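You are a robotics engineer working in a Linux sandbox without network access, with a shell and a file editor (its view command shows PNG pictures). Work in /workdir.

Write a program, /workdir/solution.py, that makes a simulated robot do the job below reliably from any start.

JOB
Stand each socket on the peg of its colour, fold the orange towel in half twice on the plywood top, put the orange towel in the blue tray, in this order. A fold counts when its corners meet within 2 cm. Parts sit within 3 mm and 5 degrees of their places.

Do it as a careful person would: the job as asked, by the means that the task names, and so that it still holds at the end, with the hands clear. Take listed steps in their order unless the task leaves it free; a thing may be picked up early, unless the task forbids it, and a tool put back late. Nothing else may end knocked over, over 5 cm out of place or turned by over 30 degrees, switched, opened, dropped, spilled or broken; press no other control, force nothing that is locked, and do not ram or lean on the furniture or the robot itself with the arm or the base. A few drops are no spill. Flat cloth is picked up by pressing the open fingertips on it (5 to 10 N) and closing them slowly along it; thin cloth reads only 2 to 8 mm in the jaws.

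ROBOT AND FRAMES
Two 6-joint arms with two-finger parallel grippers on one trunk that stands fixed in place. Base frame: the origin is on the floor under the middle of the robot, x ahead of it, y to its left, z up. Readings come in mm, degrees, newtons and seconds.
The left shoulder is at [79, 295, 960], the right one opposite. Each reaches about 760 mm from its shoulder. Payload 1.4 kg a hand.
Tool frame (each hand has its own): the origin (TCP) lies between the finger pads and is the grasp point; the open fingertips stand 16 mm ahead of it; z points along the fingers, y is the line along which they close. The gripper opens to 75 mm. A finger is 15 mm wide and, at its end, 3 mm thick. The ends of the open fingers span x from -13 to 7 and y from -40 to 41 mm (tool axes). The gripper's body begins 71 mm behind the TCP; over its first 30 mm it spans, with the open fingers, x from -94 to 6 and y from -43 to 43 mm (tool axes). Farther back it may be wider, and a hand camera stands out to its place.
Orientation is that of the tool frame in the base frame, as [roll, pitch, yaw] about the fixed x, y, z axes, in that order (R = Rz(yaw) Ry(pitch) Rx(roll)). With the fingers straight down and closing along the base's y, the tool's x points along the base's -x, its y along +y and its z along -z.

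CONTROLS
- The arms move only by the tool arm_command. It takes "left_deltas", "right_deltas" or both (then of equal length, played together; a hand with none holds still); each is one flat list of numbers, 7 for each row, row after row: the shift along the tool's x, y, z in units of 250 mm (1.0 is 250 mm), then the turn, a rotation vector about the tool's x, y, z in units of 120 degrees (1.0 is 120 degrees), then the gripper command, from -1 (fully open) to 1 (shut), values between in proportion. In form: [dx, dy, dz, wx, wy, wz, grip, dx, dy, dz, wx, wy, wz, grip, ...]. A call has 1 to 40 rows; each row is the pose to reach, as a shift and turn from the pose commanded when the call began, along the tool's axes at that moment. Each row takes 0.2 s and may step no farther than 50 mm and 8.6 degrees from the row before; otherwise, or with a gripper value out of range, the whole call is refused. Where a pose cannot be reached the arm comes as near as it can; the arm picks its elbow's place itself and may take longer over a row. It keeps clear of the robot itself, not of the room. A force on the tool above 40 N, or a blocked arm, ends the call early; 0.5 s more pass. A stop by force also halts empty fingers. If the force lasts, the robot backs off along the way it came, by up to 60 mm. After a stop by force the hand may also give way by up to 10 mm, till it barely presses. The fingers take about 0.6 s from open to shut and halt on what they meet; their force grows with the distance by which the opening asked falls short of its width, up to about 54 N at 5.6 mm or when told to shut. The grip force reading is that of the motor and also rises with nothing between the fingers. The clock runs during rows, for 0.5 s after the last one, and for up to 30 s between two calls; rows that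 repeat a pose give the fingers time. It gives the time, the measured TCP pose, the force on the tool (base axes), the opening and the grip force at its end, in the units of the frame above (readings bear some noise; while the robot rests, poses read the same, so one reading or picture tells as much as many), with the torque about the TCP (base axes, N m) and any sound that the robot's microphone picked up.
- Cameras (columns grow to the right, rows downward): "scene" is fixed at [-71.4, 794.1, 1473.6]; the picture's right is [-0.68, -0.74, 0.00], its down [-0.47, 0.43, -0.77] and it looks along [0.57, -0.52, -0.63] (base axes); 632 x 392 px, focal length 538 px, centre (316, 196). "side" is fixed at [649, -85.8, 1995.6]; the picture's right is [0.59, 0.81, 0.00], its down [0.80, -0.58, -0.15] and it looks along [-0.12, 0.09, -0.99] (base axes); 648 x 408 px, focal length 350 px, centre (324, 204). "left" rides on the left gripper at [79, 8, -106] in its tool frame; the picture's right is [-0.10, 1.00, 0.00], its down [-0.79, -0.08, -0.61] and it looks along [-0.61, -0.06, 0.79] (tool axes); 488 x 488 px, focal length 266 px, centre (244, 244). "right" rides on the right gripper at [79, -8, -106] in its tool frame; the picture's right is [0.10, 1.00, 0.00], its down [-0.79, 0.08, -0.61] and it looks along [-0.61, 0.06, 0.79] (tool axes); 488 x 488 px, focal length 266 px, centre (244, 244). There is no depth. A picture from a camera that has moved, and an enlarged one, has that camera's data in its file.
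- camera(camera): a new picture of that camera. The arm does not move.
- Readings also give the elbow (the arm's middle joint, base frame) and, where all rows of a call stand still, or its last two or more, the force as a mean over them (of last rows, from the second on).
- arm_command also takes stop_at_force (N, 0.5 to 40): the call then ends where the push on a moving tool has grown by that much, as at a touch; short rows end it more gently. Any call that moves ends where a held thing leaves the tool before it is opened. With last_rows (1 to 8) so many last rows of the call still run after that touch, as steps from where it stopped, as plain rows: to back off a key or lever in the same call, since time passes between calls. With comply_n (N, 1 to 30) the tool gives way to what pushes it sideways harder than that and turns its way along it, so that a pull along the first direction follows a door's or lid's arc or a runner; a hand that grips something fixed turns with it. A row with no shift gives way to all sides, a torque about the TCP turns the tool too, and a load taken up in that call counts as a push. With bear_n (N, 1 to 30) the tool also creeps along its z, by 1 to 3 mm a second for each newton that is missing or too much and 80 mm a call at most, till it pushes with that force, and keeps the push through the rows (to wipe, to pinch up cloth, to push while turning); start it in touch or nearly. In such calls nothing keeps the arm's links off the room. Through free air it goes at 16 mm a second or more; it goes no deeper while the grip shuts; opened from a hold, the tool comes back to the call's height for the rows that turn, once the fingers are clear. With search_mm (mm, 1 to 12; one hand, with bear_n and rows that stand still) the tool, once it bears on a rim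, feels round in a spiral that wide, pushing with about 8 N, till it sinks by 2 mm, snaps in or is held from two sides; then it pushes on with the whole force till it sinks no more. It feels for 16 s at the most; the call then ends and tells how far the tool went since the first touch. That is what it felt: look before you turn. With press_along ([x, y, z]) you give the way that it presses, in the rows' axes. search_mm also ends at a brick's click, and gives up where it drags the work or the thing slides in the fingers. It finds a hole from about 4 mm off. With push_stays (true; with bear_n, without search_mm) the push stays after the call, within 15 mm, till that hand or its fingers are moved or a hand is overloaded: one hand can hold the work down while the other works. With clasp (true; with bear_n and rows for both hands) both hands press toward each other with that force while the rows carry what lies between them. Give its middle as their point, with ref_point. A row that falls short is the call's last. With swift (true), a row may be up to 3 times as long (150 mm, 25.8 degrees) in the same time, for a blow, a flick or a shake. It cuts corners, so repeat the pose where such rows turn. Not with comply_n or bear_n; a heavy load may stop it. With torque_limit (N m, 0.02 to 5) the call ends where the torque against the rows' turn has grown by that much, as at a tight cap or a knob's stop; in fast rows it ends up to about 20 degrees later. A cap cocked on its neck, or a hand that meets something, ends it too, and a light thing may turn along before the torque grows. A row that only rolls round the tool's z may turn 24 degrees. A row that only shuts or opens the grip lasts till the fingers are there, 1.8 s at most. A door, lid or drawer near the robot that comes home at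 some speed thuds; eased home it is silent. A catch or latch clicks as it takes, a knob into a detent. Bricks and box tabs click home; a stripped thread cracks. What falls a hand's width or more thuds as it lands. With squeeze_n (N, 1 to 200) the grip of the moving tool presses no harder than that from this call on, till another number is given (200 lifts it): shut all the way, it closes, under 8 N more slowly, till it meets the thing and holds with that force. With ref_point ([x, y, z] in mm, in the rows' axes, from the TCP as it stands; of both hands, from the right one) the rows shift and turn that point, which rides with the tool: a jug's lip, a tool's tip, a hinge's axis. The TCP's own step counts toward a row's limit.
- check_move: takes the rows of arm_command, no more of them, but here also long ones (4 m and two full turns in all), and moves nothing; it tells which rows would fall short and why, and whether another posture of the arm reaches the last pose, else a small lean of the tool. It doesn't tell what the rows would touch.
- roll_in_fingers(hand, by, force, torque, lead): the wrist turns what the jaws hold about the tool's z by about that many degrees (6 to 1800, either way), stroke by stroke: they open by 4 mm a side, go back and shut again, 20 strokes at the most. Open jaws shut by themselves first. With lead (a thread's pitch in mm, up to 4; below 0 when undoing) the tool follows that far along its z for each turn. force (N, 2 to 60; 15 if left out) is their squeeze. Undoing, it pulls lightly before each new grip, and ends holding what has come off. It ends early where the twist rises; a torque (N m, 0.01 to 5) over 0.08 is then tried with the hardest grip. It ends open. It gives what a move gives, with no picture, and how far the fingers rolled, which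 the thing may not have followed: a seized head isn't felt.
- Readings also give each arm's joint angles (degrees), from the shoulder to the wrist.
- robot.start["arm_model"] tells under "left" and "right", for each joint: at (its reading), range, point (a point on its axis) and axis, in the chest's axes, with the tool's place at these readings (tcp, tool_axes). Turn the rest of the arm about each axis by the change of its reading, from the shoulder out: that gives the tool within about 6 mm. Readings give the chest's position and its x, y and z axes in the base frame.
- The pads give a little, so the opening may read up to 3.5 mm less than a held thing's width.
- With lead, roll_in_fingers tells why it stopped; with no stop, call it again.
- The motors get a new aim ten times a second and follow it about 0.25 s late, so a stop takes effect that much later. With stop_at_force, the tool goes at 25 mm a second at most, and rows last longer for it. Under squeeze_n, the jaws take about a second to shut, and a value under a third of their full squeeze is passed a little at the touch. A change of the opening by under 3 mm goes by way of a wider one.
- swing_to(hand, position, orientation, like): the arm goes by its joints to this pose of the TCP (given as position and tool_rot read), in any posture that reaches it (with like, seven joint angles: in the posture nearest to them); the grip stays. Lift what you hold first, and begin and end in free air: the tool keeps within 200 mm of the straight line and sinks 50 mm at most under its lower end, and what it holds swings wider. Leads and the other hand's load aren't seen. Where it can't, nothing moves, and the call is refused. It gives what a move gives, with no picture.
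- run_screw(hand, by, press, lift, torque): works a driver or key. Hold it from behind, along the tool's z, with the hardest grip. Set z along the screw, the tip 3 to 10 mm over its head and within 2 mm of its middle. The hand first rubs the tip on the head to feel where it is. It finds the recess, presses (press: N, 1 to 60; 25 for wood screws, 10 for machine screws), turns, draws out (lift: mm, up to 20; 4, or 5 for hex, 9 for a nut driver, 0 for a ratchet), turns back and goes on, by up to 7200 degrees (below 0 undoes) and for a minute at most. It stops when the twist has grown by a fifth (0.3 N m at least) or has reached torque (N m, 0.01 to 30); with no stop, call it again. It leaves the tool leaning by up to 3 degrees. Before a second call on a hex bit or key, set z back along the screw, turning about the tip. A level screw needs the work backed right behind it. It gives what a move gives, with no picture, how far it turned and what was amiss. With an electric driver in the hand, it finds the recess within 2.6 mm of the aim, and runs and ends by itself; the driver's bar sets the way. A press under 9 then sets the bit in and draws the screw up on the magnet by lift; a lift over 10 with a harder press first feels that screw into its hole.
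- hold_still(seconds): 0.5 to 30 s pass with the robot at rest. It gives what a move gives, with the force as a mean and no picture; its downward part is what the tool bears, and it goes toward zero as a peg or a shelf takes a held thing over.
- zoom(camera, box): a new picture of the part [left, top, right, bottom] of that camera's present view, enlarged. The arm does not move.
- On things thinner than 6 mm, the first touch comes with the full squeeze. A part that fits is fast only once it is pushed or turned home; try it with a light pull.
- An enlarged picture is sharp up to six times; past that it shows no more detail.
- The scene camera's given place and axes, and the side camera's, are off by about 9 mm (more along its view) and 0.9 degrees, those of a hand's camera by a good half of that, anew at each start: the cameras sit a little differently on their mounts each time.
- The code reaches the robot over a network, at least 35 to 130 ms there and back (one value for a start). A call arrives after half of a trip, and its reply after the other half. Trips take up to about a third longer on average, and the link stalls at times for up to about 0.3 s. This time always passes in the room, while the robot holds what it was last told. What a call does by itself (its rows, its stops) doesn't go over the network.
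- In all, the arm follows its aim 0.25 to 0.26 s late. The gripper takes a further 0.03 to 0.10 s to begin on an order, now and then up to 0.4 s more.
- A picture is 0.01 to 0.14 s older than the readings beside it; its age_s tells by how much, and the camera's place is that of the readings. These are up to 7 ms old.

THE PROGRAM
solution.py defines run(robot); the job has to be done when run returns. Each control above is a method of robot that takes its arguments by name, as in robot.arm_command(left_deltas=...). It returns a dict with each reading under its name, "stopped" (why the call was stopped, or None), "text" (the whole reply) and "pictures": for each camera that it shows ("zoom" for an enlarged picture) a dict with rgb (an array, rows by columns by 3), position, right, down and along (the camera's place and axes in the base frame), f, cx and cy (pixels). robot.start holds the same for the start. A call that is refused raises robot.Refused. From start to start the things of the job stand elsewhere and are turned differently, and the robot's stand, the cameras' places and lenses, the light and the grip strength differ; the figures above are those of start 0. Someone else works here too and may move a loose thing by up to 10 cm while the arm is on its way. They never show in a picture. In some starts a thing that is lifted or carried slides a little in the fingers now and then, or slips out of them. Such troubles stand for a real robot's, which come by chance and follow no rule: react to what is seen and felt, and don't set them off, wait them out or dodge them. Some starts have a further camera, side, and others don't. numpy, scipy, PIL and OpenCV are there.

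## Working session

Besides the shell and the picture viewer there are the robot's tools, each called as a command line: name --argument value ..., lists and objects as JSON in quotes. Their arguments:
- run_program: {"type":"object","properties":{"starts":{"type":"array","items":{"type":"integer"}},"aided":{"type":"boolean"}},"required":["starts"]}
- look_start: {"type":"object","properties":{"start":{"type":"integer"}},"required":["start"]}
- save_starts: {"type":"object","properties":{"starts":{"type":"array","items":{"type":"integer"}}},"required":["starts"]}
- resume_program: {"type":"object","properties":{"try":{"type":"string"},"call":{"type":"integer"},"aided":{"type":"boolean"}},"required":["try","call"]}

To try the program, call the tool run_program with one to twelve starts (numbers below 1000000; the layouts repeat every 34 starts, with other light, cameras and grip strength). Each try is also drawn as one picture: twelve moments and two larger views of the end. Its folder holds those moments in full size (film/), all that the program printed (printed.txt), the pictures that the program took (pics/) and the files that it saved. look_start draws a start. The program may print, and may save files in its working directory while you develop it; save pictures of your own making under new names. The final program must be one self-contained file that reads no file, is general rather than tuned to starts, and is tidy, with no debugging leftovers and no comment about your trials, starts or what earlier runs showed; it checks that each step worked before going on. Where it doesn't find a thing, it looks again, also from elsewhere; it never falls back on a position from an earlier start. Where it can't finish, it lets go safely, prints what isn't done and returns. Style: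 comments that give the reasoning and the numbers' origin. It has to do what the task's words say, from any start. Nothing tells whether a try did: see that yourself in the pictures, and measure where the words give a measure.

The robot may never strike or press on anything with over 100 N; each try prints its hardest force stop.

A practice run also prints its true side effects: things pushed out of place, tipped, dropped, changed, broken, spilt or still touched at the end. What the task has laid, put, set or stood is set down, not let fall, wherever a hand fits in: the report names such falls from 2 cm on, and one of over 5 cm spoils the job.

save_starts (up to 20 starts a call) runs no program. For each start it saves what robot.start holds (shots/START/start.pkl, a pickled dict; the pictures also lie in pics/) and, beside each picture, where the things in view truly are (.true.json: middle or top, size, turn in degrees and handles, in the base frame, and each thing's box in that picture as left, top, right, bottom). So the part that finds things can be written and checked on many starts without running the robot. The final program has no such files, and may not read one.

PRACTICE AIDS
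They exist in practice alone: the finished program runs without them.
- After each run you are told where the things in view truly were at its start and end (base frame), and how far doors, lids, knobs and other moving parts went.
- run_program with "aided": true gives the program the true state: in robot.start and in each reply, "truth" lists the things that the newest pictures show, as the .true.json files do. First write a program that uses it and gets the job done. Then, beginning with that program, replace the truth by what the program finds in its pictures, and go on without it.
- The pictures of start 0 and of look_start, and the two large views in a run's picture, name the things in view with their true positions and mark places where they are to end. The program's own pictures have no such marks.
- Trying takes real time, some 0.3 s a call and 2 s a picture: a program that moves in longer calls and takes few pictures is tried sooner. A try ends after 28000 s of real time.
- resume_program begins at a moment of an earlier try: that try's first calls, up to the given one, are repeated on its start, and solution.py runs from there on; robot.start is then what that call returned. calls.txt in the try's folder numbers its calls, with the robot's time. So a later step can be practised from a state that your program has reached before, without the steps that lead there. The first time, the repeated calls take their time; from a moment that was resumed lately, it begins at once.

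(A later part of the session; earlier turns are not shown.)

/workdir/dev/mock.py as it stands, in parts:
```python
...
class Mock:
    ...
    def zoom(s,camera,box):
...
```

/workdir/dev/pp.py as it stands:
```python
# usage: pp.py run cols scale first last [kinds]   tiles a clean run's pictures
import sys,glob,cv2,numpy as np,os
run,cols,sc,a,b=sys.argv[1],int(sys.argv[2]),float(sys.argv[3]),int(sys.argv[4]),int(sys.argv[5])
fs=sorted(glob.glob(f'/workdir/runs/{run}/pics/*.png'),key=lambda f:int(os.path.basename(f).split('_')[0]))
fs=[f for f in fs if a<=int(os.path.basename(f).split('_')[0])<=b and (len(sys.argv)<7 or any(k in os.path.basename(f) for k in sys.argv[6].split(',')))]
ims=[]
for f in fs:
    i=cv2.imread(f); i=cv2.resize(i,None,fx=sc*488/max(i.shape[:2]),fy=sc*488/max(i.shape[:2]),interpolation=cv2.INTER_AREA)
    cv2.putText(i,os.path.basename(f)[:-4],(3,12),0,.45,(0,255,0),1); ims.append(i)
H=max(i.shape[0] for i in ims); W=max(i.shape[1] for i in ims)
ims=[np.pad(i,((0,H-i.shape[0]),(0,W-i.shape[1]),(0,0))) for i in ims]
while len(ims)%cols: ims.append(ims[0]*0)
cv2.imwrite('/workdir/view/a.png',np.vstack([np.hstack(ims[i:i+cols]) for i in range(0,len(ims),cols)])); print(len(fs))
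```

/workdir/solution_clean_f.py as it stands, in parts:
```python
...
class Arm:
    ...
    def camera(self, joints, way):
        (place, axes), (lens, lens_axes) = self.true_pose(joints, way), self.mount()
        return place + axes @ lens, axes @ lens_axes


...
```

```bash
cd /workdir && tail -125 runs/083_start345/calls.txt | awk '{printf "%s:%s:%s ", $1,$2,substr($4,1,3)}'; echo; python dev/pp.py 083_start345 6 .5 190 295 right,left
```

```text
171:233.9:cam 172:236.7:arm 173:236.8:cam 174:238.7:arm 175:238.8:cam 176:240.6:arm 177:240.6:cam 178:244.0:arm 179:244.1:cam 180:246.8:arm 181:246.9:cam 182:251.4:arm 183:251.5:cam 184:256.2:arm 185:256.3:cam 186:257.9:arm 187:257.9:cam 188:262.1:arm 189:262.2:cam 190:264.0:arm 191:265.3:arm 192:266.7:arm 193:268.2:arm 194:269.4:arm 195:275.1:arm 196:275.1:cam 197:276.7:arm 198:278.1:arm 199:279.4:arm 200:280.6:arm 201:286.6:arm 202:287.8:arm 203:291.1:arm 204:294.3:arm 205:294.4:cam 206:294.4:cam 207:296.8:arm 208:298.1:arm 209:300.3:arm 210:302.4:arm 211:307.0:arm 212:310.4:arm 213:310.4:cam 214:313.2:arm 215:313.2:cam 216:316.4:arm 217:317.7:arm 218:319.2:arm 219:320.5:arm 220:321.7:arm 221:326.9:arm 222:328.7:arm 223:330.7:arm 224:330.7:cam 225:334.6:arm 226:334.6:cam 227:337.5:arm 228:338.6:arm 229:340.8:arm 230:343.2:arm 231:345.0:arm 232:345.0:cam 233:351.1:arm 234:351.2:cam 235:355.4:arm 236:355.5:cam 237:356.9:arm 238:356.9:cam 239:358.4:arm 240:358.4:cam 241:360.6:arm 242:360.6:cam 243:365.9:arm 244:365.9:cam 245:370.5:arm 246:371.9:arm 247:373.2:arm 248:374.8:arm 249:375.9:arm 250:378.3:arm 251:381.6:arm 252:382.6:arm 253:384.3:arm 254:385.9:arm 255:387.6:arm 256:392.2:arm 257:392.3:cam 258:396.7:arm 259:398.0:arm 260:399.4:arm 261:400.7:arm 262:401.9:arm 263:404.2:arm 264:412.7:arm 265:413.6:arm 266:415.4:arm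 267:417.0:arm 268:418.8:arm 269:422.7:arm 270:422.8:cam 271:426.9:arm 272:428.2:arm 273:429.6:arm 274:430.9:arm 275:432.3:arm 276:433.4:arm 277:435.8:arm 278:439.0:arm 279:439.9:arm 280:444.1:arm 281:450.7:arm 282:453.5:arm 283:454.7:arm 284:456.7:arm 285:458.9:arm 286:458.9:cam 287:461.1:arm 288:461.1:cam 289:462.8:arm 290:462.8:cam 291:464.5:arm 292:464.6:cam 293:464.7:cam 294:465.6:arm 295:470.0:arm 
24
```

View /workdir/view/a.png

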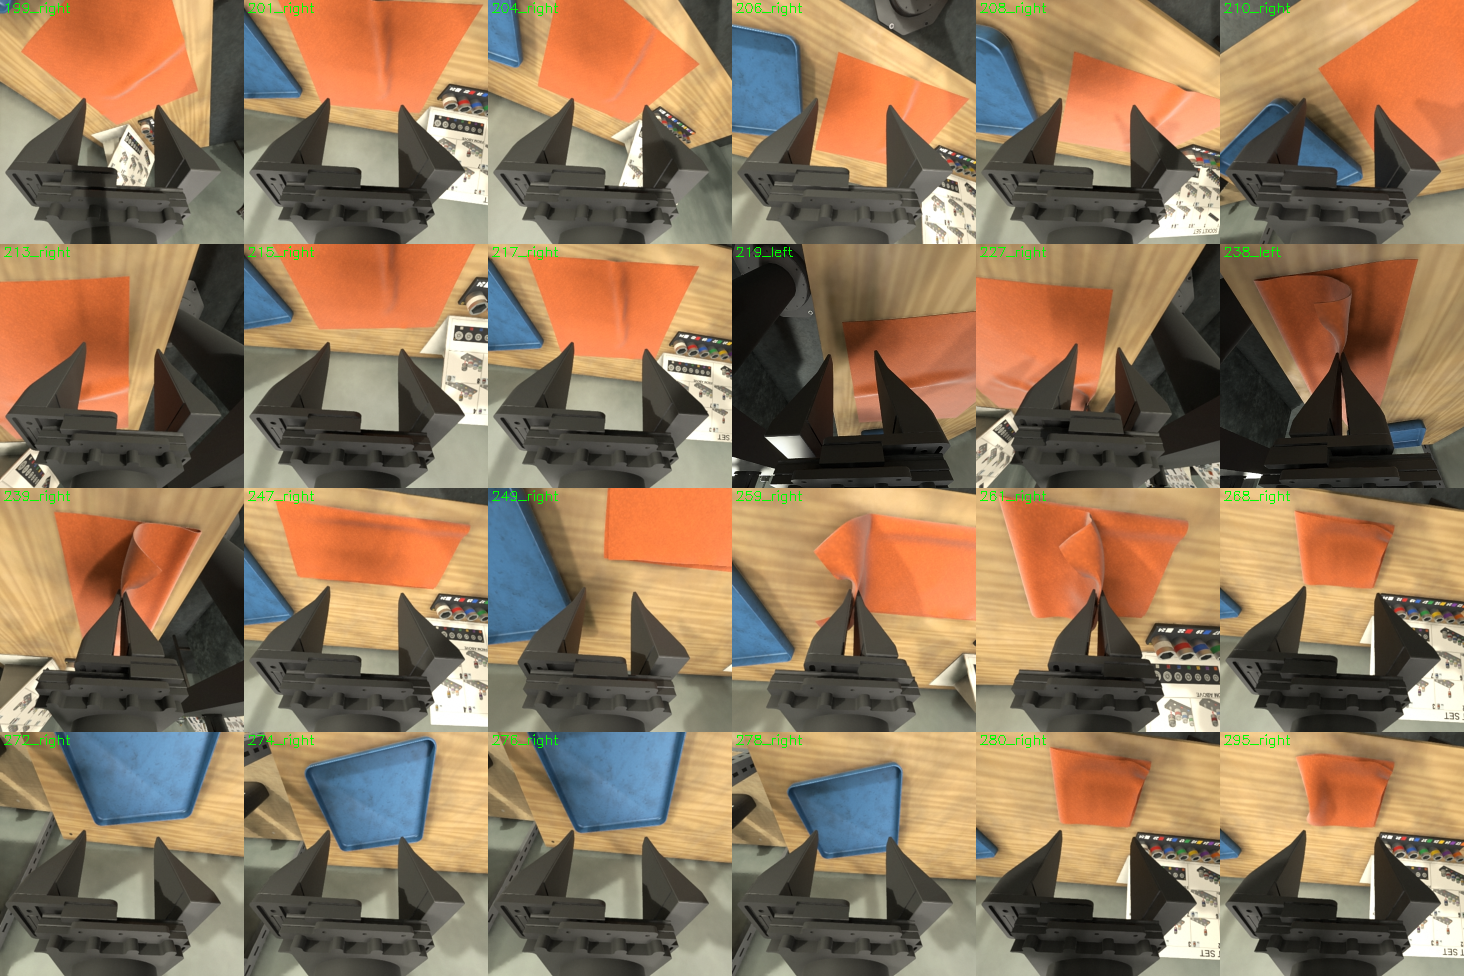

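```bash
cd /workdir && cat > solution.py <<'E'
def run(robot):
    print(robot.start.get('right_gripper_width'), robot.start.get('right_position'), robot.start.get('right_ft_force'))
    robot.camera(camera='scene')
E
```

```text
(no output)
```

resume_program --try "083_start345" --call 231

```text
start 345: the program ran to its end; ended at 345 s after 1 calls; force stops 0; side effects: none; picture: runs/084_start345/film.png
truly, at the start (base frame, mm): orange banded socket middle [442.0, 241.0, 754.0], turned 121.0 degrees; purple banded socket middle [446.0, 399.0, 754.0], turned -100.0 degrees; yellow banded socket middle [395.0, 208.0, 754.0], turned -178.0 degrees; green banded socket middle [574.0, 497.0, 754.0], turned 84.0 degrees; blue banded socket middle [449.0, 168.0, 754.0], turned 169.0 degrees; red banded socket middle [382.0, 436.0, 754.0], turned -177.0 degrees; white banded socket middle [443.0, 499.0, 754.0], turned 2.0 degrees; orange towel middle [530.0, -35.0, 736.0], its own corners [[350.0, 129.0, 736.0], [395.0, -238.0, 736.0], [710.0, -200.0, 736.0], [664.0, 167.0, 736.0]], 99% lying open; plywood top top [580.0, -20.0, 735.0], turned -90.0 degrees; blue tray top [564.0, -414.0, 739.0], turned -75.0 degrees; socket set leaflet middle [716.0, 392.0, 868.0], turned -91.0 degrees
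truly, at the end (base frame, mm): orange banded socket middle [554.0, 429.0, 766.0], turned 146.0 degrees; purple banded socket middle [553.0, 395.0, 766.0], turned -102.0 degrees; yellow banded socket middle [553.0, 359.0, 766.0], turned -155.0 degrees; green banded socket middle [554.0, 323.0, 766.0], turned 76.0 degrees; blue banded socket middle [554.0, 284.0, 766.0], turned -173.0 degrees; red banded socket middle [554.0, 245.0, 766.0], turned 155.0 degrees; white banded socket middle [553.0, 202.0, 766.0], turned -36.0 degrees; orange towel middle [426.0, 62.0, 739.0], its own corners [[497.0, 153.0, 737.0], [498.0, 155.0, 739.0], [499.0, 149.0, 741.0], [504.0, 151.0, 736.0]], 27% lying open; plywood top top [580.0, -20.0, 735.0], turned -90.0 degrees; blue tray top [564.0, -414.0, 739.0], turned -75.0 degrees
74.8 [366.0, 79.8, 946.7] [3.4, 4.1, 0.9]
```

resume_program --try "083_start345" --call 252

```text
start 345: the program ran to its end; ended at 383 s after 1 calls; force stops 0; side effects: shop towel is still touched; picture: runs/085_start345/film.png
truly, at the start (base frame, mm): orange banded socket middle [442.0, 241.0, 754.0], turned 121.0 degrees; purple banded socket middle [446.0, 399.0, 754.0], turned -100.0 degrees; yellow banded socket middle [395.0, 208.0, 754.0], turned -178.0 degrees; green banded socket middle [574.0, 497.0, 754.0], turned 84.0 degrees; blue banded socket middle [449.0, 168.0, 754.0], turned 169.0 degrees; red banded socket middle [382.0, 436.0, 754.0], turned -177.0 degrees; white banded socket middle [443.0, 499.0, 754.0], turned 2.0 degrees; orange towel middle [530.0, -35.0, 736.0], its own corners [[350.0, 129.0, 736.0], [395.0, -238.0, 736.0], [710.0, -200.0, 736.0], [664.0, 167.0, 736.0]], 99% lying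 open; plywood top top [580.0, -20.0, 735.0], turned -90.0 degrees; blue tray top [564.0, -414.0, 739.0], turned -75.0 degrees; socket set leaflet middle [716.0, 392.0, 868.0], turned -91.0 degrees
truly, at the end (base frame, mm): orange banded socket middle [554.0, 429.0, 766.0], turned 146.0 degrees; purple banded socket middle [553.0, 395.0, 766.0], turned -102.0 degrees; yellow banded socket middle [553.0, 359.0, 766.0], turned -155.0 degrees; green banded socket middle [554.0, 323.0, 766.0], turned 76.0 degrees; blue banded socket middle [554.0, 284.0, 766.0], turned -173.0 degrees; red banded socket middle [554.0, 245.0, 766.0], turned 155.0 degrees; white banded socket middle [553.0, 202.0, 766.0], turned -36.0 degrees; orange towel middle [427.0, 68.0, 742.0], its own corners [[496.0, 158.0, 737.0], [498.0, 159.0, 739.0], [498.0, 153.0, 741.0], [504.0, 155.0, 736.0]], 23% lying open; plywood top top [580.0, -20.0, 735.0], turned -90.0 degrees; blue tray top [564.0, -414.0, 739.0], turned -75.0 degrees; blue tray middle [564.0, -414.0, 750.0], turned -75.0 degrees
3.2 [427.7, 3.0, 773.4] [-1.4, -1.2, 2.8]
```

resume_program --try "083_start345" --call 265

```text
start 345: the program ran to its end; ended at 414 s after 1 calls; force stops 0; side effects: shop towel is still touched; picture: runs/086_start345/film.png
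truly, at the start (base frame, mm): orange banded socket middle [442.0, 241.0, 754.0], turned 121.0 degrees; purple banded socket middle [446.0, 399.0, 754.0], turned -100.0 degrees; yellow banded socket middle [395.0, 208.0, 754.0], turned -178.0 degrees; green banded socket middle [574.0, 497.0, 754.0], turned 84.0 degrees; blue banded socket middle [449.0, 168.0, 754.0], turned 169.0 degrees; red banded socket middle [382.0, 436.0, 754.0], turned -177.0 degrees; white banded socket middle [443.0, 499.0, 754.0], turned 2.0 degrees; orange towel middle [530.0, -35.0, 736.0], its own corners [[350.0, 129.0, 736.0], [395.0, -238.0, 736.0], [710.0, -200.0, 736.0], [664.0, 167.0, 736.0]], 99% lying open; plywood top top [580.0, -20.0, 735.0], turned -90.0 degrees; blue tray top [564.0, -414.0, 739.0], turned -75.0 degrees; socket set leaflet middle [716.0, 392.0, 868.0], turned -91.0 degrees
truly, at the end (base frame, mm): orange banded socket middle [554.0, 429.0, 766.0], turned 146.0 degrees; purple banded socket middle [553.0, 395.0, 766.0], turned -102.0 degrees; yellow banded socket middle [553.0, 359.0, 766.0], turned -155.0 degrees; green banded socket middle [554.0, 323.0, 766.0], turned 76.0 degrees; blue banded socket middle [554.0, 284.0, 766.0], turned -173.0 degrees; red banded socket middle [554.0, 245.0, 766.0], turned 155.0 degrees; white banded socket middle [553.0, 202.0, 766.0], turned -36.0 degrees; orange towel middle [427.0, 69.0, 743.0], its own corners [[496.0, 158.0, 737.0], [498.0, 160.0, 739.0], [498.0, 154.0, 741.0], [504.0, 155.0, 736.0]], 23% lying open; plywood top top [580.0, -20.0, 735.0], turned -90.0 degrees; blue tray top [564.0, -414.0, 739.0], turned -75.0 degrees; blue tray middle [564.0, -414.0, 750.0], turned -75.0 degrees
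3.6 [428.4, 8.6, 772.1] [-1.0, -1.1, 2.4]
```

resume_program --try "083_start345" --call 279

```text
start 345: the program ran to its end; ended at 440 s after 1 calls; force stops 0; side effects: shop towel is still touched; picture: runs/087_start345/film.png
truly, at the start (base frame, mm): orange banded socket middle [442.0, 241.0, 754.0], turned 121.0 degrees; purple banded socket middle [446.0, 399.0, 754.0], turned -100.0 degrees; yellow banded socket middle [395.0, 208.0, 754.0], turned -178.0 degrees; green banded socket middle [574.0, 497.0, 754.0], turned 84.0 degrees; blue banded socket middle [449.0, 168.0, 754.0], turned 169.0 degrees; red banded socket middle [382.0, 436.0, 754.0], turned -177.0 degrees; white banded socket middle [443.0, 499.0, 754.0], turned 2.0 degrees; orange towel middle [530.0, -35.0, 736.0], its own corners [[350.0, 129.0, 736.0], [395.0, -238.0, 736.0], [710.0, -200.0, 736.0], [664.0, 167.0, 736.0]], 99% lying open; plywood top top [580.0, -20.0, 735.0], turned -90.0 degrees; blue tray top [564.0, -414.0, 739.0], turned -75.0 degrees; socket set leaflet middle [716.0, 392.0, 868.0], turned -91.0 degrees
truly, at the end (base frame, mm): orange banded socket middle [554.0, 429.0, 766.0], turned 146.0 degrees; purple banded socket middle [553.0, 395.0, 766.0], turned -102.0 degrees; yellow banded socket middle [553.0, 359.0, 766.0], turned -155.0 degrees; green banded socket middle [554.0, 323.0, 766.0], turned 76.0 degrees; blue banded socket middle [554.0, 284.0, 766.0], turned -173.0 degrees; red banded socket middle [554.0, 245.0, 766.0], turned 155.0 degrees; white banded socket middle [553.0, 202.0, 766.0], turned -36.0 degrees; orange towel middle [427.0, 70.0, 744.0], its own corners [[496.0, 158.0, 737.0], [498.0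, 159.0, 739.0], [498.0, 154.0, 741.0], [504.0, 155.0, 736.0]], 23% lying open; plywood top top [580.0, -20.0, 735.0], turned -90.0 degrees; blue tray top [564.0, -414.0, 739.0], turned -75.0 degrees; blue tray middle [564.0, -414.0, 750.0], turned -75.0 degrees
3.6 [425.2, 11.5, 772.7] [-0.4, -1.0, 2.3]
```

```bash
cd /workdir && cp solution_clean_f.py solution.py
```

```text
(no output)
```

```bash
cd /workdir && cat > dev/b3.py <<'E'
import glob,sys,re
for b in sys.argv[1:]:
    for d in sorted(glob.glob(f'/workdir/runs/{b}_start*')):
        L=[l.split() for l in open(d+'/calls.txt') if re.match(r'\d+ ',l)]
        s=''.join('a' if l[3].startswith('arm') else 'c' for l in L)
        runs=[len(x) for x in s.split('c') if x]
        print(d[-12:],runs[-22:])
E
python dev/b3.py 083 075 072; cat dev/dbg.py | cut -c1-220; cat dev/e20.py dev/g2.sh; cat dev/e19.py | cut -c1-240 | head -60
```

```text
083_start345 [1, 1, 6, 8, 6, 1, 8, 1, 5, 1, 1, 1, 1, 1, 1, 12, 12, 15, 1, 1, 1, 2]
083_start346 [1, 1, 1, 1, 5, 9, 6, 1, 7, 1, 5, 1, 1, 1, 1, 12, 12, 14, 1, 1, 1, 2]
083_start347 [1, 1, 1, 1, 5, 8, 6, 1, 7, 1, 5, 1, 1, 1, 1, 1, 1, 14, 1, 1, 1, 2]
083_start348 [1, 1, 1, 1, 5, 8, 6, 1, 7, 1, 5, 1, 1, 1, 1, 1, 1, 14, 1, 1, 1, 2]
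083_start349 [1, 1, 1, 1, 5, 9, 6, 1, 7, 1, 5, 1, 1, 1, 1, 12, 13, 14, 1, 1, 1, 2]
083_start350 [1, 1, 1, 1, 5, 8, 6, 1, 7, 1, 5, 1, 1, 1, 1, 1, 1, 15, 1, 1, 1, 2]
083_start351 [1, 1, 1, 1, 1, 1, 5, 8, 6, 1, 7, 1, 5, 1, 1, 1, 1, 14, 1, 1, 1, 2]
083_start352 [1, 1, 1, 1, 1, 1, 5, 8, 6, 1, 7, 1, 5, 1, 1, 1, 1, 14, 1, 1, 1, 2]
083_start353 [1, 1, 1, 1, 5, 8, 6, 1, 7, 1, 5, 1, 1, 1, 1, 12, 12, 14, 1, 1, 1, 2]
083_start354 [1, 1, 1, 1, 1, 1, 5, 8, 6, 1, 7, 1, 5, 1, 1, 1, 1, 14, 1, 1, 1, 2]
083_start355 [1, 1, 5, 8, 6, 1, 7, 1, 5, 1, 1, 1, 1, 1, 1, 12, 12, 14, 1, 1, 1, 2]
083_start356 [1, 1, 1, 1, 5, 8, 6, 1, 7, 1, 5, 1, 1, 1, 1, 1, 1, 14, 1, 1, 1, 2]
075_start333 [1, 1, 1, 1, 1, 1, 5, 8, 6, 1, 7, 1, 5, 1, 1, 1, 1, 14, 1, 1, 1, 2]
075_start334 [1, 1, 1, 1, 5, 8, 6, 1, 7, 1, 5, 1, 1, 1, 1, 1, 1, 14, 1, 1, 1, 2]
075_start335 [1, 1, 1, 1, 5, 8, 6, 1, 7, 1, 5, 1, 1, 1, 1, 1, 1, 15, 1, 1, 1, 2]
075_start336 [1, 5, 8, 6, 1, 7, 1, 5, 1, 1, 1, 1, 1, 1, 1, 12, 12, 14, 1, 1, 1, 2]
075_start337 [1, 1, 1, 1, 1, 1, 5, 8, 6, 1, 7, 1, 5, 1, 1, 1, 1, 14, 1, 1, 1, 2]
075_start338 [1, 1, 1, 1, 1, 1, 5, 8, 6, 1, 7, 1, 5, 1, 1, 1, 1, 14, 1, 1, 1, 2]
075_start339 [1, 1, 1, 1, 1, 1, 5, 8, 6, 1, 7, 1, 5, 1, 1, 1, 1, 14, 1, 1, 1, 2]
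075_start340 [1, 1, 1, 1, 1, 1, 5, 8, 6, 1, 7, 1, 5, 1, 1, 1, 1, 15, 1, 1, 1, 2]
075_start341 [1, 1, 1, 1, 1, 1, 5, 9, 6, 1, 7, 1, 5, 1, 1, 1, 1, 15, 1, 1, 1, 2]
075_start342 [1, 1, 1, 1, 1, 1, 5, 9, 6, 1, 7, 1, 5, 1, 1, 1, 1, 14, 1, 1, 1, 2]
075_start343 [1, 1, 1, 1, 1, 1, 5, 8, 6, 1, 7, 1, 5, 1, 1, 1, 1, 15, 1, 1, 1, 2]
075_start344 [1, 1, 1, 1, 6, 8, 6, 1, 7, 1, 5, 1, 1, 1, 1, 1, 1, 14, 1, 1, 1, 2]
072_start321 [1, 1, 1, 1, 1, 1, 6, 8, 6, 1, 8, 1, 5, 1, 1, 1, 1, 14, 1, 1, 1, 2]
072_start322 [1, 1, 1, 1, 5, 8, 6, 1, 7, 1, 5, 1, 1, 1, 1, 1, 1, 14, 1, 1, 1, 2]
072_start323 [1, 1, 1, 1, 5, 8, 6, 1, 7, 1, 5, 1, 1, 1, 1, 12, 12, 14, 1, 1, 1, 2]
072_start324 [1, 1, 1, 1, 5, 8, 6, 1, 7, 1, 5, 1, 1, 1, 1, 1, 1, 14, 1, 1, 1, 2]
072_start325 [1, 1, 1, 1, 5, 8, 6, 1, 7, 1, 5, 1, 1, 1, 1, 1, 1, 15, 1, 1, 1, 2]
072_start326 [1, 1, 1, 1, 7, 8, 6, 1, 7, 1, 5, 1, 1, 1, 1, 1, 1, 14, 1, 1, 1, 2]
072_start327 [1, 1, 1, 1, 1, 5, 8, 6, 1, 7, 1, 5, 1, 1, 1, 1, 1, 15, 1, 1, 1, 2]
072_start328 [1, 1, 1, 1, 1, 1, 5, 8, 6, 1, 7, 1, 5, 1, 1, 1, 1, 15, 1, 1, 1, 2]
072_start329 [1, 1, 1, 1, 1, 1, 5, 8, 6, 1, 7, 1, 5, 1, 1, 1, 1, 15, 1, 1, 1, 2]
072_start330 [1, 1, 1, 1, 1, 1, 6, 8, 6, 1, 7, 1, 5, 1, 1, 1, 1, 15, 1, 1, 1, 2]
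072_start331 [4, 5, 5, 6, 3, 3, 5, 1, 1, 6, 3, 4, 4, 4, 4, 2, 5, 1, 1, 1, 1, 2]
072_start332 [1, 1, 1, 2, 1, 1, 1, 1, 1, 1, 1, 1, 2, 1, 1, 1, 1, 1, 1, 1, 1, 2]
import pickle
LOG=[]; CALLS=[]
class Spy:
    def __init__(s,robot): s.r=robot; s.start=robot.start; s.Refused=robot.Refused; s.last=robot.start; s.n=0; s.tr={}; s.note(robot.start)
    def note(s,r):
        for t in r.get('truth') or []: s.tr[t['name']]=t
    def __getattr__(s,k):
        def f(**kw):
            r=getattr(s.r,k)(**kw); s.n+=1; s.note(r)
            if 't' in r: s.last=r
            CALLS.append((s.n,k,kw,{a:b for a,b in r.items() if a not in('pictures','truth')}))
            if r.get('stopped'): print('  [%d %s]'%(s.n,r['stopped'][11:].replace('; the commanded pose is now the measured one','')))
            return r
        return f
_vi=View.__init__
def _init(self,picture,arm=None):
    _vi(self,picture,arm)
    if not any(picture is p for p in SPY.start['pictures'].values()):
        LOG.append(dict(n=SPY.n,picture=picture,place=self.place,axes=self.axes,arm=arm and arm.name,joints=arm and arm.joints.copy(),way=arm and arm.way.copy(),errors=arm and arm.errors.copy(),width=arm and arm.width,po
View.__init__=_init
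np.set_printoptions(precision=1,suppress=True,linewidth=200)
def spy(robot):
    global SPY
    SPY=Spy(robot); return SPY
def dump(): pickle.dump((SPY.start,LOG),open('log.pkl','wb')); pickle.dump(CALLS,open('calls.pkl','wb'))
def snap(at,half=120,cam='scene'):
    v=View(SPY.start['pictures'][cam]); u=v.project(np.array(at,float)); h=half*v.f/length(v.place-at)
    hh=np.array([h*1.6,h]); u=np.clip(u,hh,v.size-hh)
    View(SPY.zoom(camera=cam,box=[int(x) for x in (*(u-hh),*(u+hh))])['pictures']['zoom'])
def own():
    SPY.hold_still(seconds=0.5); t=SPY.tr['orange towel']; return np.array(t['own_corners'])
def tw(tag):
    c=own(); t=SPY.tr['orange towel']; print(SPY.n,tag,c.astype(int).tolist(),t.get('lies_open'),t.get('top_z'),{k:v for k,v in t.items() if k not in('name','centre','corners','own_corners','lies_open','top_z','box')}); 
def note(*a): print(SPY.n,*[round(float(x),2) if isinstance(x,(float,np.floating)) else x for x in a])
def tsock(k):
    t=SPY.tr.get(COLOURS[k]+' banded socket'); return np.array(t['centre'])-19*Z if t else np.zeros(3)
_spy=spy
def spy(robot):
    global TRAIL
    s=_spy(robot); t=s.tr.get('plywood top'); TRAIL=np.array([t['top'][0]-26,t['top'][1]+342,0]) if t else np.zeros(3)
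    return s
def tw(tag):
    if 'orange towel' in SPY.tr: c=own(); print(SPY.n,tag,c.astype(int).tolist(),SPY.tr['orange towel'].get('top_z'))
def gaps(tag,pairs):
    if 'orange towel' in SPY.tr:
        c=own(); t=SPY.tr['orange towel']; print(SPY.n,'GAP',tag,*[(c[a]-c[b]).astype(int) for a,b in pairs],c[3].astype(int),t.get('lies_open'),t.get('top_z'))
def ttray():
    t=SPY.tr.get('blue tray'); return (np.array(t.get('top') or t['centre']),t['yaw']) if t else (np.zeros(3),0)
def quiet():
    import sys,builtins
    f=open('out.txt','w'); p=builtins.print
    globals()['print']=lambda *a,**k:p(*a,file=f,flush=True,**k)
def layout():
    return int(np.argmin(length(np.array([[354, 391, 580, -20], [438, 337, 630, 30], [388, 375, 630, 30], [325, 280, 530, -20], [489, 423, 630, 30], [442, 241, 580, -20], [476, 207, 630, -70], [367, 231, 580, -120], [468
def lay_down(S,index,heading,flip):
    # practice only: put a socket on its side
    rig,arm=S.rig,S.arm; foot=S.loose[index]; a,b=(-20,40) if flip else (38,-22)
    for h in sorted(range(-90,91,15),key=abs):
        if S.has_room(index,foot+28*Z,hand_axes(h,a)):
            spot,h2=S.free_place(index,heading,[b]); A,B=hand_axes(h,a),hand_axes(h2,b)
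            S.shift_fallen(index,(foot+28*Z,A),(spot+(RADIUS[index]*.87+1)*Z+B@A.T@(28*Z),B)); return
    note('cannot lay',index)
_run=run
_send=Rig.send
def _capped(self,*a,**k):
    if SPY.n>800: raise Trouble('capped')
    return _send(self,*a,**k)
Rig.send=_capped
def run(robot):
    s=spy(robot); quiet(); print(0,{})
    try: _run(s)
    finally: dump()
#!/bin/bash
cd /workdir; for d in runs/$1*; do echo "$(basename $d) $(head -1 $d/out.txt | grep -o "lay.*") | $(grep -h 'GAP fold2' $d/out.txt | cut -d' ' -f4- | sed 's/\[ *[0-9]\{3\}.*\] //') | W $(sed -n '/GAP fold2/,$p' $d/out.txt | grep ' pinch ' | awk '{printf "%s ",$4}') | $(grep -h 'GAP end' $d/out.txt | tail -1| cut -d' ' -f4-| sed 's/\[ [0-9]\{3\}.*\] //') $(grep -hE 'Setback|Stopped|done|limit' $d/out.txt | tr '\n' ' ')"; done | sed 's/  */ /g'
_run=run
def run(robot):
    global VAR
    s=spy(robot); quiet(); VAR=dict(least=(3.3,4.5,1.5,1.5),lay=[30,26,22][layout()%3]); print(0,VAR)
    try: _run(s)
    finally: dump()
```

```bash
cd /workdir; cmp solution.py solution_clean_f.py && echo "solution.py = clean_f"; ls runs | cut -c1-3 | uniq -c | awk '$1>2{printf "%s(%s) ",$2,$1}'; echo; for b in $(ls runs | cut -c1-3 | uniq -c | awk '$1>2 && $2>=43{print $2}'); do ls runs/${b}*/out.txt >/dev/null 2>&1 && bash dev/g2.sh $b | cut -c1-170; done
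```

```text
solution.py = clean_f
005(6) 007(3) 008(6) 009(8) 010(5) 011(3) 012(12) 013(12) 014(12) 015(12) 016(12) 017(12) 018(12) 021(12) 022(12) 023(12) 024(12) 025(12) 026(4) 027(4) 028(12) 029(12) 041(12) 042(11) 071(12) 072(12) 075(12) 082(7) 083(12) 
071_start257 lay': 26} | [-2 1 1] [-1 15 0] [ 1 11 6] 0.26 756.0 | W 3.1 3.5 3.5 | [-1 1 1] [ 2 11 3] [2 9 6] 0.27 757.0 The job is done. 
071_start258 lay': 22} | [-3 2 1] [ 0 14 0] [ 0 13 4] 0.26 754.0 | W 3.3 3.6 4.0 | [-2 2 1] [2 6 2] [2 6 4] 0.26 757.0 The job is done. 
071_start259 lay': 30} | [-4 3 1] [-7 17 1] [-10 14 12] 0.26 755.0 | W 4.8 | [-2 2 1] [-1 10 2] [-4 10 10] 0.26 757.0 The job is done. 
071_start260 lay': 26} | [-4 2 1] [-3 16 0] [-3 12 6] 0.27 760.0 | W 3.3 3.6 3.3 | [-3 2 1] [ 2 13 2] [ 0 12 7] 0.26 758.0 The job is done. 
071_start261 lay': 22} | [-4 1 1] [-3 18 0] [-1 13 5] 0.27 758.0 | W 5.3 | [-3 2 1] [1 7 3] [0 6 5] 0.27 757.0 The job is done. 
071_start262 lay': 30} | [-1 1 1] [4 9 2] [5 3 6] 0.26 754.0 | W 5.1 | [-1 1 1] [5 5 3] [4 3 5] 0.27 756.0 The job is done. 
071_start263 lay': 26} | [-3 3 1] [-3 7 3] [-2 5 10] 0.26 757.0 | W 6.1 | [-2 3 1] [0 6 3] [-1 4 6] 0.26 757.0 Setback: the red socket has slipped from the fingers. Setba
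071_start264 lay': 22} | [-1 2 1] [-3 21 0] [-1 15 7] 0.26 755.0 | W 3.7 | [0 3 1] [0 9 2] [0 7 6] 0.26 757.0 The job is done. 
071_start265 lay': 30} | [-4 4 1] [ 0 11 2] [-3 10 4] 0.26 753.0 | W 3.6 | [-4 2 1] [1 5 2] [-2 5 4] 0.26 756.0 The job is done. 
071_start266 lay': 26} | [-2 3 1] [ 1 15 0] [ 2 10 6] 0.26 757.0 | W 3.0 3.2 3.5 | [-2 2 1] [ 3 13 1] [ 2 12 5] 0.26 759.0 The job is done. 
071_start267 lay': 22} | [-4 3 1] [-3 16 0] [-2 13 5] 0.26 753.0 | W 3.4 | [-2 2 1] [0 8 2] [-1 8 5] 0.26 756.0 The job is done. 
071_start268 lay': 30} | [-5 5 1] [-6 7 2] [-5 3 5] 0.26 754.0 | W 5.9 | [-4 5 1] [-5 6 3] [-6 6 5] 0.26 757.0 The job is done. 
082_start269 lay dark | [-6 3 1] [-3 1 2] [-2 -3 5] 0.26 762.0 | W 2.0 4.1 3.4 | [-5 3 1] [ 5 -9 3] [ 5 -12 5] 0.27 764.0 Stopped: the towel lies in the tray, but its hal
082_start270 lay bright | | W | Stopped: the towel is nowhere to be seen. Not done: the sockets on their pegs, the first fold, the second fold, the folded towel in the tr
082_start271 lay blur | [-3 2 1] [ 6 13 0] [ 7 10 4] 0.27 755.0 | W 5.9 | [-3 3 1] [9 3 1] [7 3 4] 0.26 756.0 The job is done. 
082_start272 lay warm | [-5 4 1] [-2 2 2] [-1 -3 6] 0.26 761.0 | W 3.8 | [-4 6 1] [-2 6 3] [-3 4 5] 0.26 757.0 The job is done. 
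082_start273 lay cold | [-4 4 1] [-3 3 3] [-4 0 5] 0.26 753.0 | W 5.8 | [-3 5 1] [-1 5 3] [-4 4 5] 0.26 757.0 The job is done. 
082_start274 lay magenta | [-3 4 1] [-5 6 2] [-6 3 6] 0.26 757.0 | W 4.1 | [-2 5 1] [-3 7 3] [-5 5 5] 0.25 757.0 The job is done. 
082_start275 lay green | [-2 3 1] [-4 3 3] [-5 3 4] 0.26 756.0 | W 6.0 | [0 4 1] [0 6 2] [-3 6 4] 0.26 758.0 Setback: the yellow socket has slipped from the fingers. The 
```

```bash
cd /workdir && cat > dev/probe.py <<'E'
import numpy as np
def run(robot):
    s=robot.start
    print(s.get('right_gripper_width'), s.get('right_position'), s.get('right_tool_rot'), s.get('right_ft_force'), s.get('stopped'))
    at=np.array(s['right_position'])+[0,70,0]; at[2]=760
    for cam in 'scene','side':
        try: p=robot.camera(camera=cam)['pictures'][cam]
        except Exception: continue
        d=at-p['position']; z=d@p['along']; u=np.array([d@p['right'],d@p['down']])/z*p['f']+[p['cx'],p['cy']]
        size=np.array(p['rgb'].shape[1::-1]); h=150*p['f']/z*np.array([1.6,1]); u=np.clip(u,h,size-h)
        robot.zoom(camera=cam,box=[int(x) for x in (*(u-h),*(u+h))])
    robot.camera(camera='right')
E
cp dev/probe.py solution.py; ls runs/083_start345/film runs/083_start345/pics | grep -E "side|film|^[0-9]+.png|end" | head -20
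```

```text
runs/083_start345/film:
000_side.json
000_side.png
010_side.json
010_side.png
```

resume_program --try "083_start345" --call 280

```text
start 345: the program ran to its end; ended at 444 s after 5 calls; force stops 0; side effects: shop towel is still touched; picture: runs/088_start345/film.png
truly, at the start (base frame, mm): orange banded socket middle [442.0, 241.0, 754.0], turned 121.0 degrees; purple banded socket middle [446.0, 399.0, 754.0], turned -100.0 degrees; yellow banded socket middle [395.0, 208.0, 754.0], turned -178.0 degrees; green banded socket middle [574.0, 497.0, 754.0], turned 84.0 degrees; blue banded socket middle [449.0, 168.0, 754.0], turned 169.0 degrees; red banded socket middle [382.0, 436.0, 754.0], turned -177.0 degrees; white banded socket middle [443.0, 499.0, 754.0], turned 2.0 degrees; orange towel middle [530.0, -35.0, 736.0], its own corners [[350.0, 129.0, 736.0], [395.0, -238.0, 736.0], [710.0, -200.0, 736.0], [664.0, 167.0, 736.0]], 99% lying open; plywood top top [580.0, -20.0, 735.0], turned -90.0 degrees; blue tray top [564.0, -414.0, 739.0], turned -75.0 degrees; socket set leaflet middle [716.0, 392.0, 868.0], turned -91.0 degrees
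truly, at the end (base frame, mm): orange banded socket middle [554.0, 429.0, 766.0], turned 146.0 degrees; purple banded socket middle [553.0, 395.0, 766.0], turned -102.0 degrees; yellow banded socket middle [553.0, 359.0, 766.0], turned -155.0 degrees; green banded socket middle [554.0, 323.0, 766.0], turned 76.0 degrees; blue banded socket middle [554.0, 284.0, 766.0], turned -173.0 degrees; red banded socket middle [554.0, 245.0, 766.0], turned 155.0 degrees; white banded socket middle [553.0, 202.0, 766.0], turned -36.0 degrees; orange towel middle [429.0, 45.0, 758.0], its own corners [[502.0, 124.0, 737.0], [503.0, 125.0, 739.0], [504.0, 120.0, 741.0], [509.0, 121.0, 736.0]], 20% lying open; plywood top top [580.0, -20.0, 735.0], turned -90.0 degrees; blue tray top [564.0, -414.0, 739.0], turned -75.0 degrees; blue tray middle [564.0, -414.0, 750.0], turned -75.0 degrees
3.6 [432.5, 19.1, 812.4] [177.6, 4.5, -177.7] [2.1, 1.9, -1.2] None
```

resume_program --try "083_start345" --call 281

```text
start 345: the program ran to its end; ended at 451 s after 5 calls; force stops 0; side effects: shop towel is still touched; picture: runs/089_start345/film.png
truly, at the start (base frame, mm): orange banded socket middle [442.0, 241.0, 754.0], turned 121.0 degrees; purple banded socket middle [446.0, 399.0, 754.0], turned -100.0 degrees; yellow banded socket middle [395.0, 208.0, 754.0], turned -178.0 degrees; green banded socket middle [574.0, 497.0, 754.0], turned 84.0 degrees; blue banded socket middle [449.0, 168.0, 754.0], turned 169.0 degrees; red banded socket middle [382.0, 436.0, 754.0], turned -177.0 degrees; white banded socket middle [443.0, 499.0, 754.0], turned 2.0 degrees; orange towel middle [530.0, -35.0, 736.0], its own corners [[350.0, 129.0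, 736.0], [395.0, -238.0, 736.0], [710.0, -200.0, 736.0], [664.0, 167.0, 736.0]], 99% lying open; plywood top top [580.0, -20.0, 735.0], turned -90.0 degrees; blue tray top [564.0, -414.0, 739.0], turned -75.0 degrees; socket set leaflet middle [716.0, 392.0, 868.0], turned -91.0 degrees
truly, at the end (base frame, mm): orange banded socket middle [554.0, 429.0, 766.0], turned 146.0 degrees; purple banded socket middle [553.0, 395.0, 766.0], turned -102.0 degrees; yellow banded socket middle [553.0, 359.0, 766.0], turned -155.0 degrees; green banded socket middle [554.0, 323.0, 766.0], turned 76.0 degrees; blue banded socket middle [554.0, 284.0, 766.0], turned -173.0 degrees; red banded socket middle [554.0, 245.0, 766.0], turned 155.0 degrees; white banded socket middle [553.0, 202.0, 766.0], turned -36.0 degrees; orange towel middle [535.0, -328.0, 771.0], its own corners [[598.0, -243.0, 760.0], [600.0, -242.0, 762.0], [600.0, -244.0, 767.0], [596.0, -241.0, 737.0]], 20% lying open; plywood top top [580.0, -20.0, 735.0], turned -90.0 degrees; blue tray top [564.0, -414.0, 739.0], turned -75.0 degrees; blue tray middle [564.0, -414.0, 750.0], turned -75.0 degrees
3.6 [549.0, -378.9, 815.6] [-176.5, 6.9, -167.3] [-5.7, 0.9, -0.7] None
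```

resume_program --try "083_start345" --call 282

```text
start 345: the program ran to its end; ended at 454 s after 5 calls; force stops 0; side effects: shop towel is still touched; picture: runs/090_start345/film.png
truly, at the start (base frame, mm): orange banded socket middle [442.0, 241.0, 754.0], turned 121.0 degrees; purple banded socket middle [446.0, 399.0, 754.0], turned -100.0 degrees; yellow banded socket middle [395.0, 208.0, 754.0], turned -178.0 degrees; green banded socket middle [574.0, 497.0, 754.0], turned 84.0 degrees; blue banded socket middle [449.0, 168.0, 754.0], turned 169.0 degrees; red banded socket middle [382.0, 436.0, 754.0], turned -177.0 degrees; white banded socket middle [443.0, 499.0, 754.0], turned 2.0 degrees; orange towel middle [530.0, -35.0, 736.0], its own corners [[350.0, 129.0, 736.0], [395.0, -238.0, 736.0], [710.0, -200.0, 736.0], [664.0, 167.0, 736.0]], 99% lying open; plywood top top [580.0, -20.0, 735.0], turned -90.0 degrees; blue tray top [564.0, -414.0, 739.0], turned -75.0 degrees; socket set leaflet middle [716.0, 392.0, 868.0], turned -91.0 degrees
truly, at the end (base frame, mm): orange banded socket middle [554.0, 429.0, 766.0], turned 146.0 degrees; purple banded socket middle [553.0, 395.0, 766.0], turned -102.0 degrees; yellow banded socket middle [553.0, 359.0, 766.0], turned -155.0 degrees; green banded socket middle [554.0, 323.0, 766.0], turned 76.0 degrees; blue banded socket middle [554.0, 284.0, 766.0], turned -173.0 degrees; red banded socket middle [554.0, 245.0, 766.0], turned 155.0 degrees; white banded socket middle [553.0, 202.0, 766.0], turned -36.0 degrees; orange towel middle [561.0, -415.0, 747.0], its own corners [[630.0, -330.0, 741.0], [632.0, -328.0, 743.0], [632.0, -330.0, 745.0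], [625.0, -313.0, 740.0]], 23% lying open; plywood top top [580.0, -20.0, 735.0], turned -90.0 degrees; blue tray top [564.0, -414.0, 739.0], turned -75.0 degrees; blue tray middle [564.0, -414.0, 750.0], turned -75.0 degrees; lid middle [605.0, -840.0, 814.0], turned -85.0 degrees; motor oil bottle middle [605.0, -840.0, 710.0], turned -85.0 degrees
3.6 [571.2, -480.8, 777.1] [-171.3, 13.2, -166.7] [-7.3, 2.5, 0.4] None
```

```bash
cd /workdir && cp solution_clean_f.py solution.py
```

```text
(no output)
```

```bash
cd /workdir && python - <<'E'
import glob,cv2,numpy as np
rows=[]
for r in '088','089','090':
    fs=sorted(glob.glob(f'/workdir/runs/{r}_start345/pics/*zoom.png'))+sorted(glob.glob(f'/workdir/runs/{r}_start345/pics/*right.png'))[-1:]
    print(fs)
    rows.append(np.hstack([cv2.resize(cv2.imread(f),(560,350) if 'zoom' in f else (350,350)) for f in fs]))
cv2.imwrite('view/a.png',np.vstack(rows))
E
```

```text
['/workdir/runs/088_start345/pics/330_zoom.png', '/workdir/runs/088_start345/pics/332_zoom.png', '/workdir/runs/088_start345/pics/333_right.png']
['/workdir/runs/089_start345/pics/331_zoom.png', '/workdir/runs/089_start345/pics/333_zoom.png', '/workdir/runs/089_start345/pics/334_right.png']
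['/workdir/runs/090_start345/pics/332_zoom.png', '/workdir/runs/090_start345/pics/334_zoom.png', '/workdir/runs/090_start345/pics/335_right.png']
```

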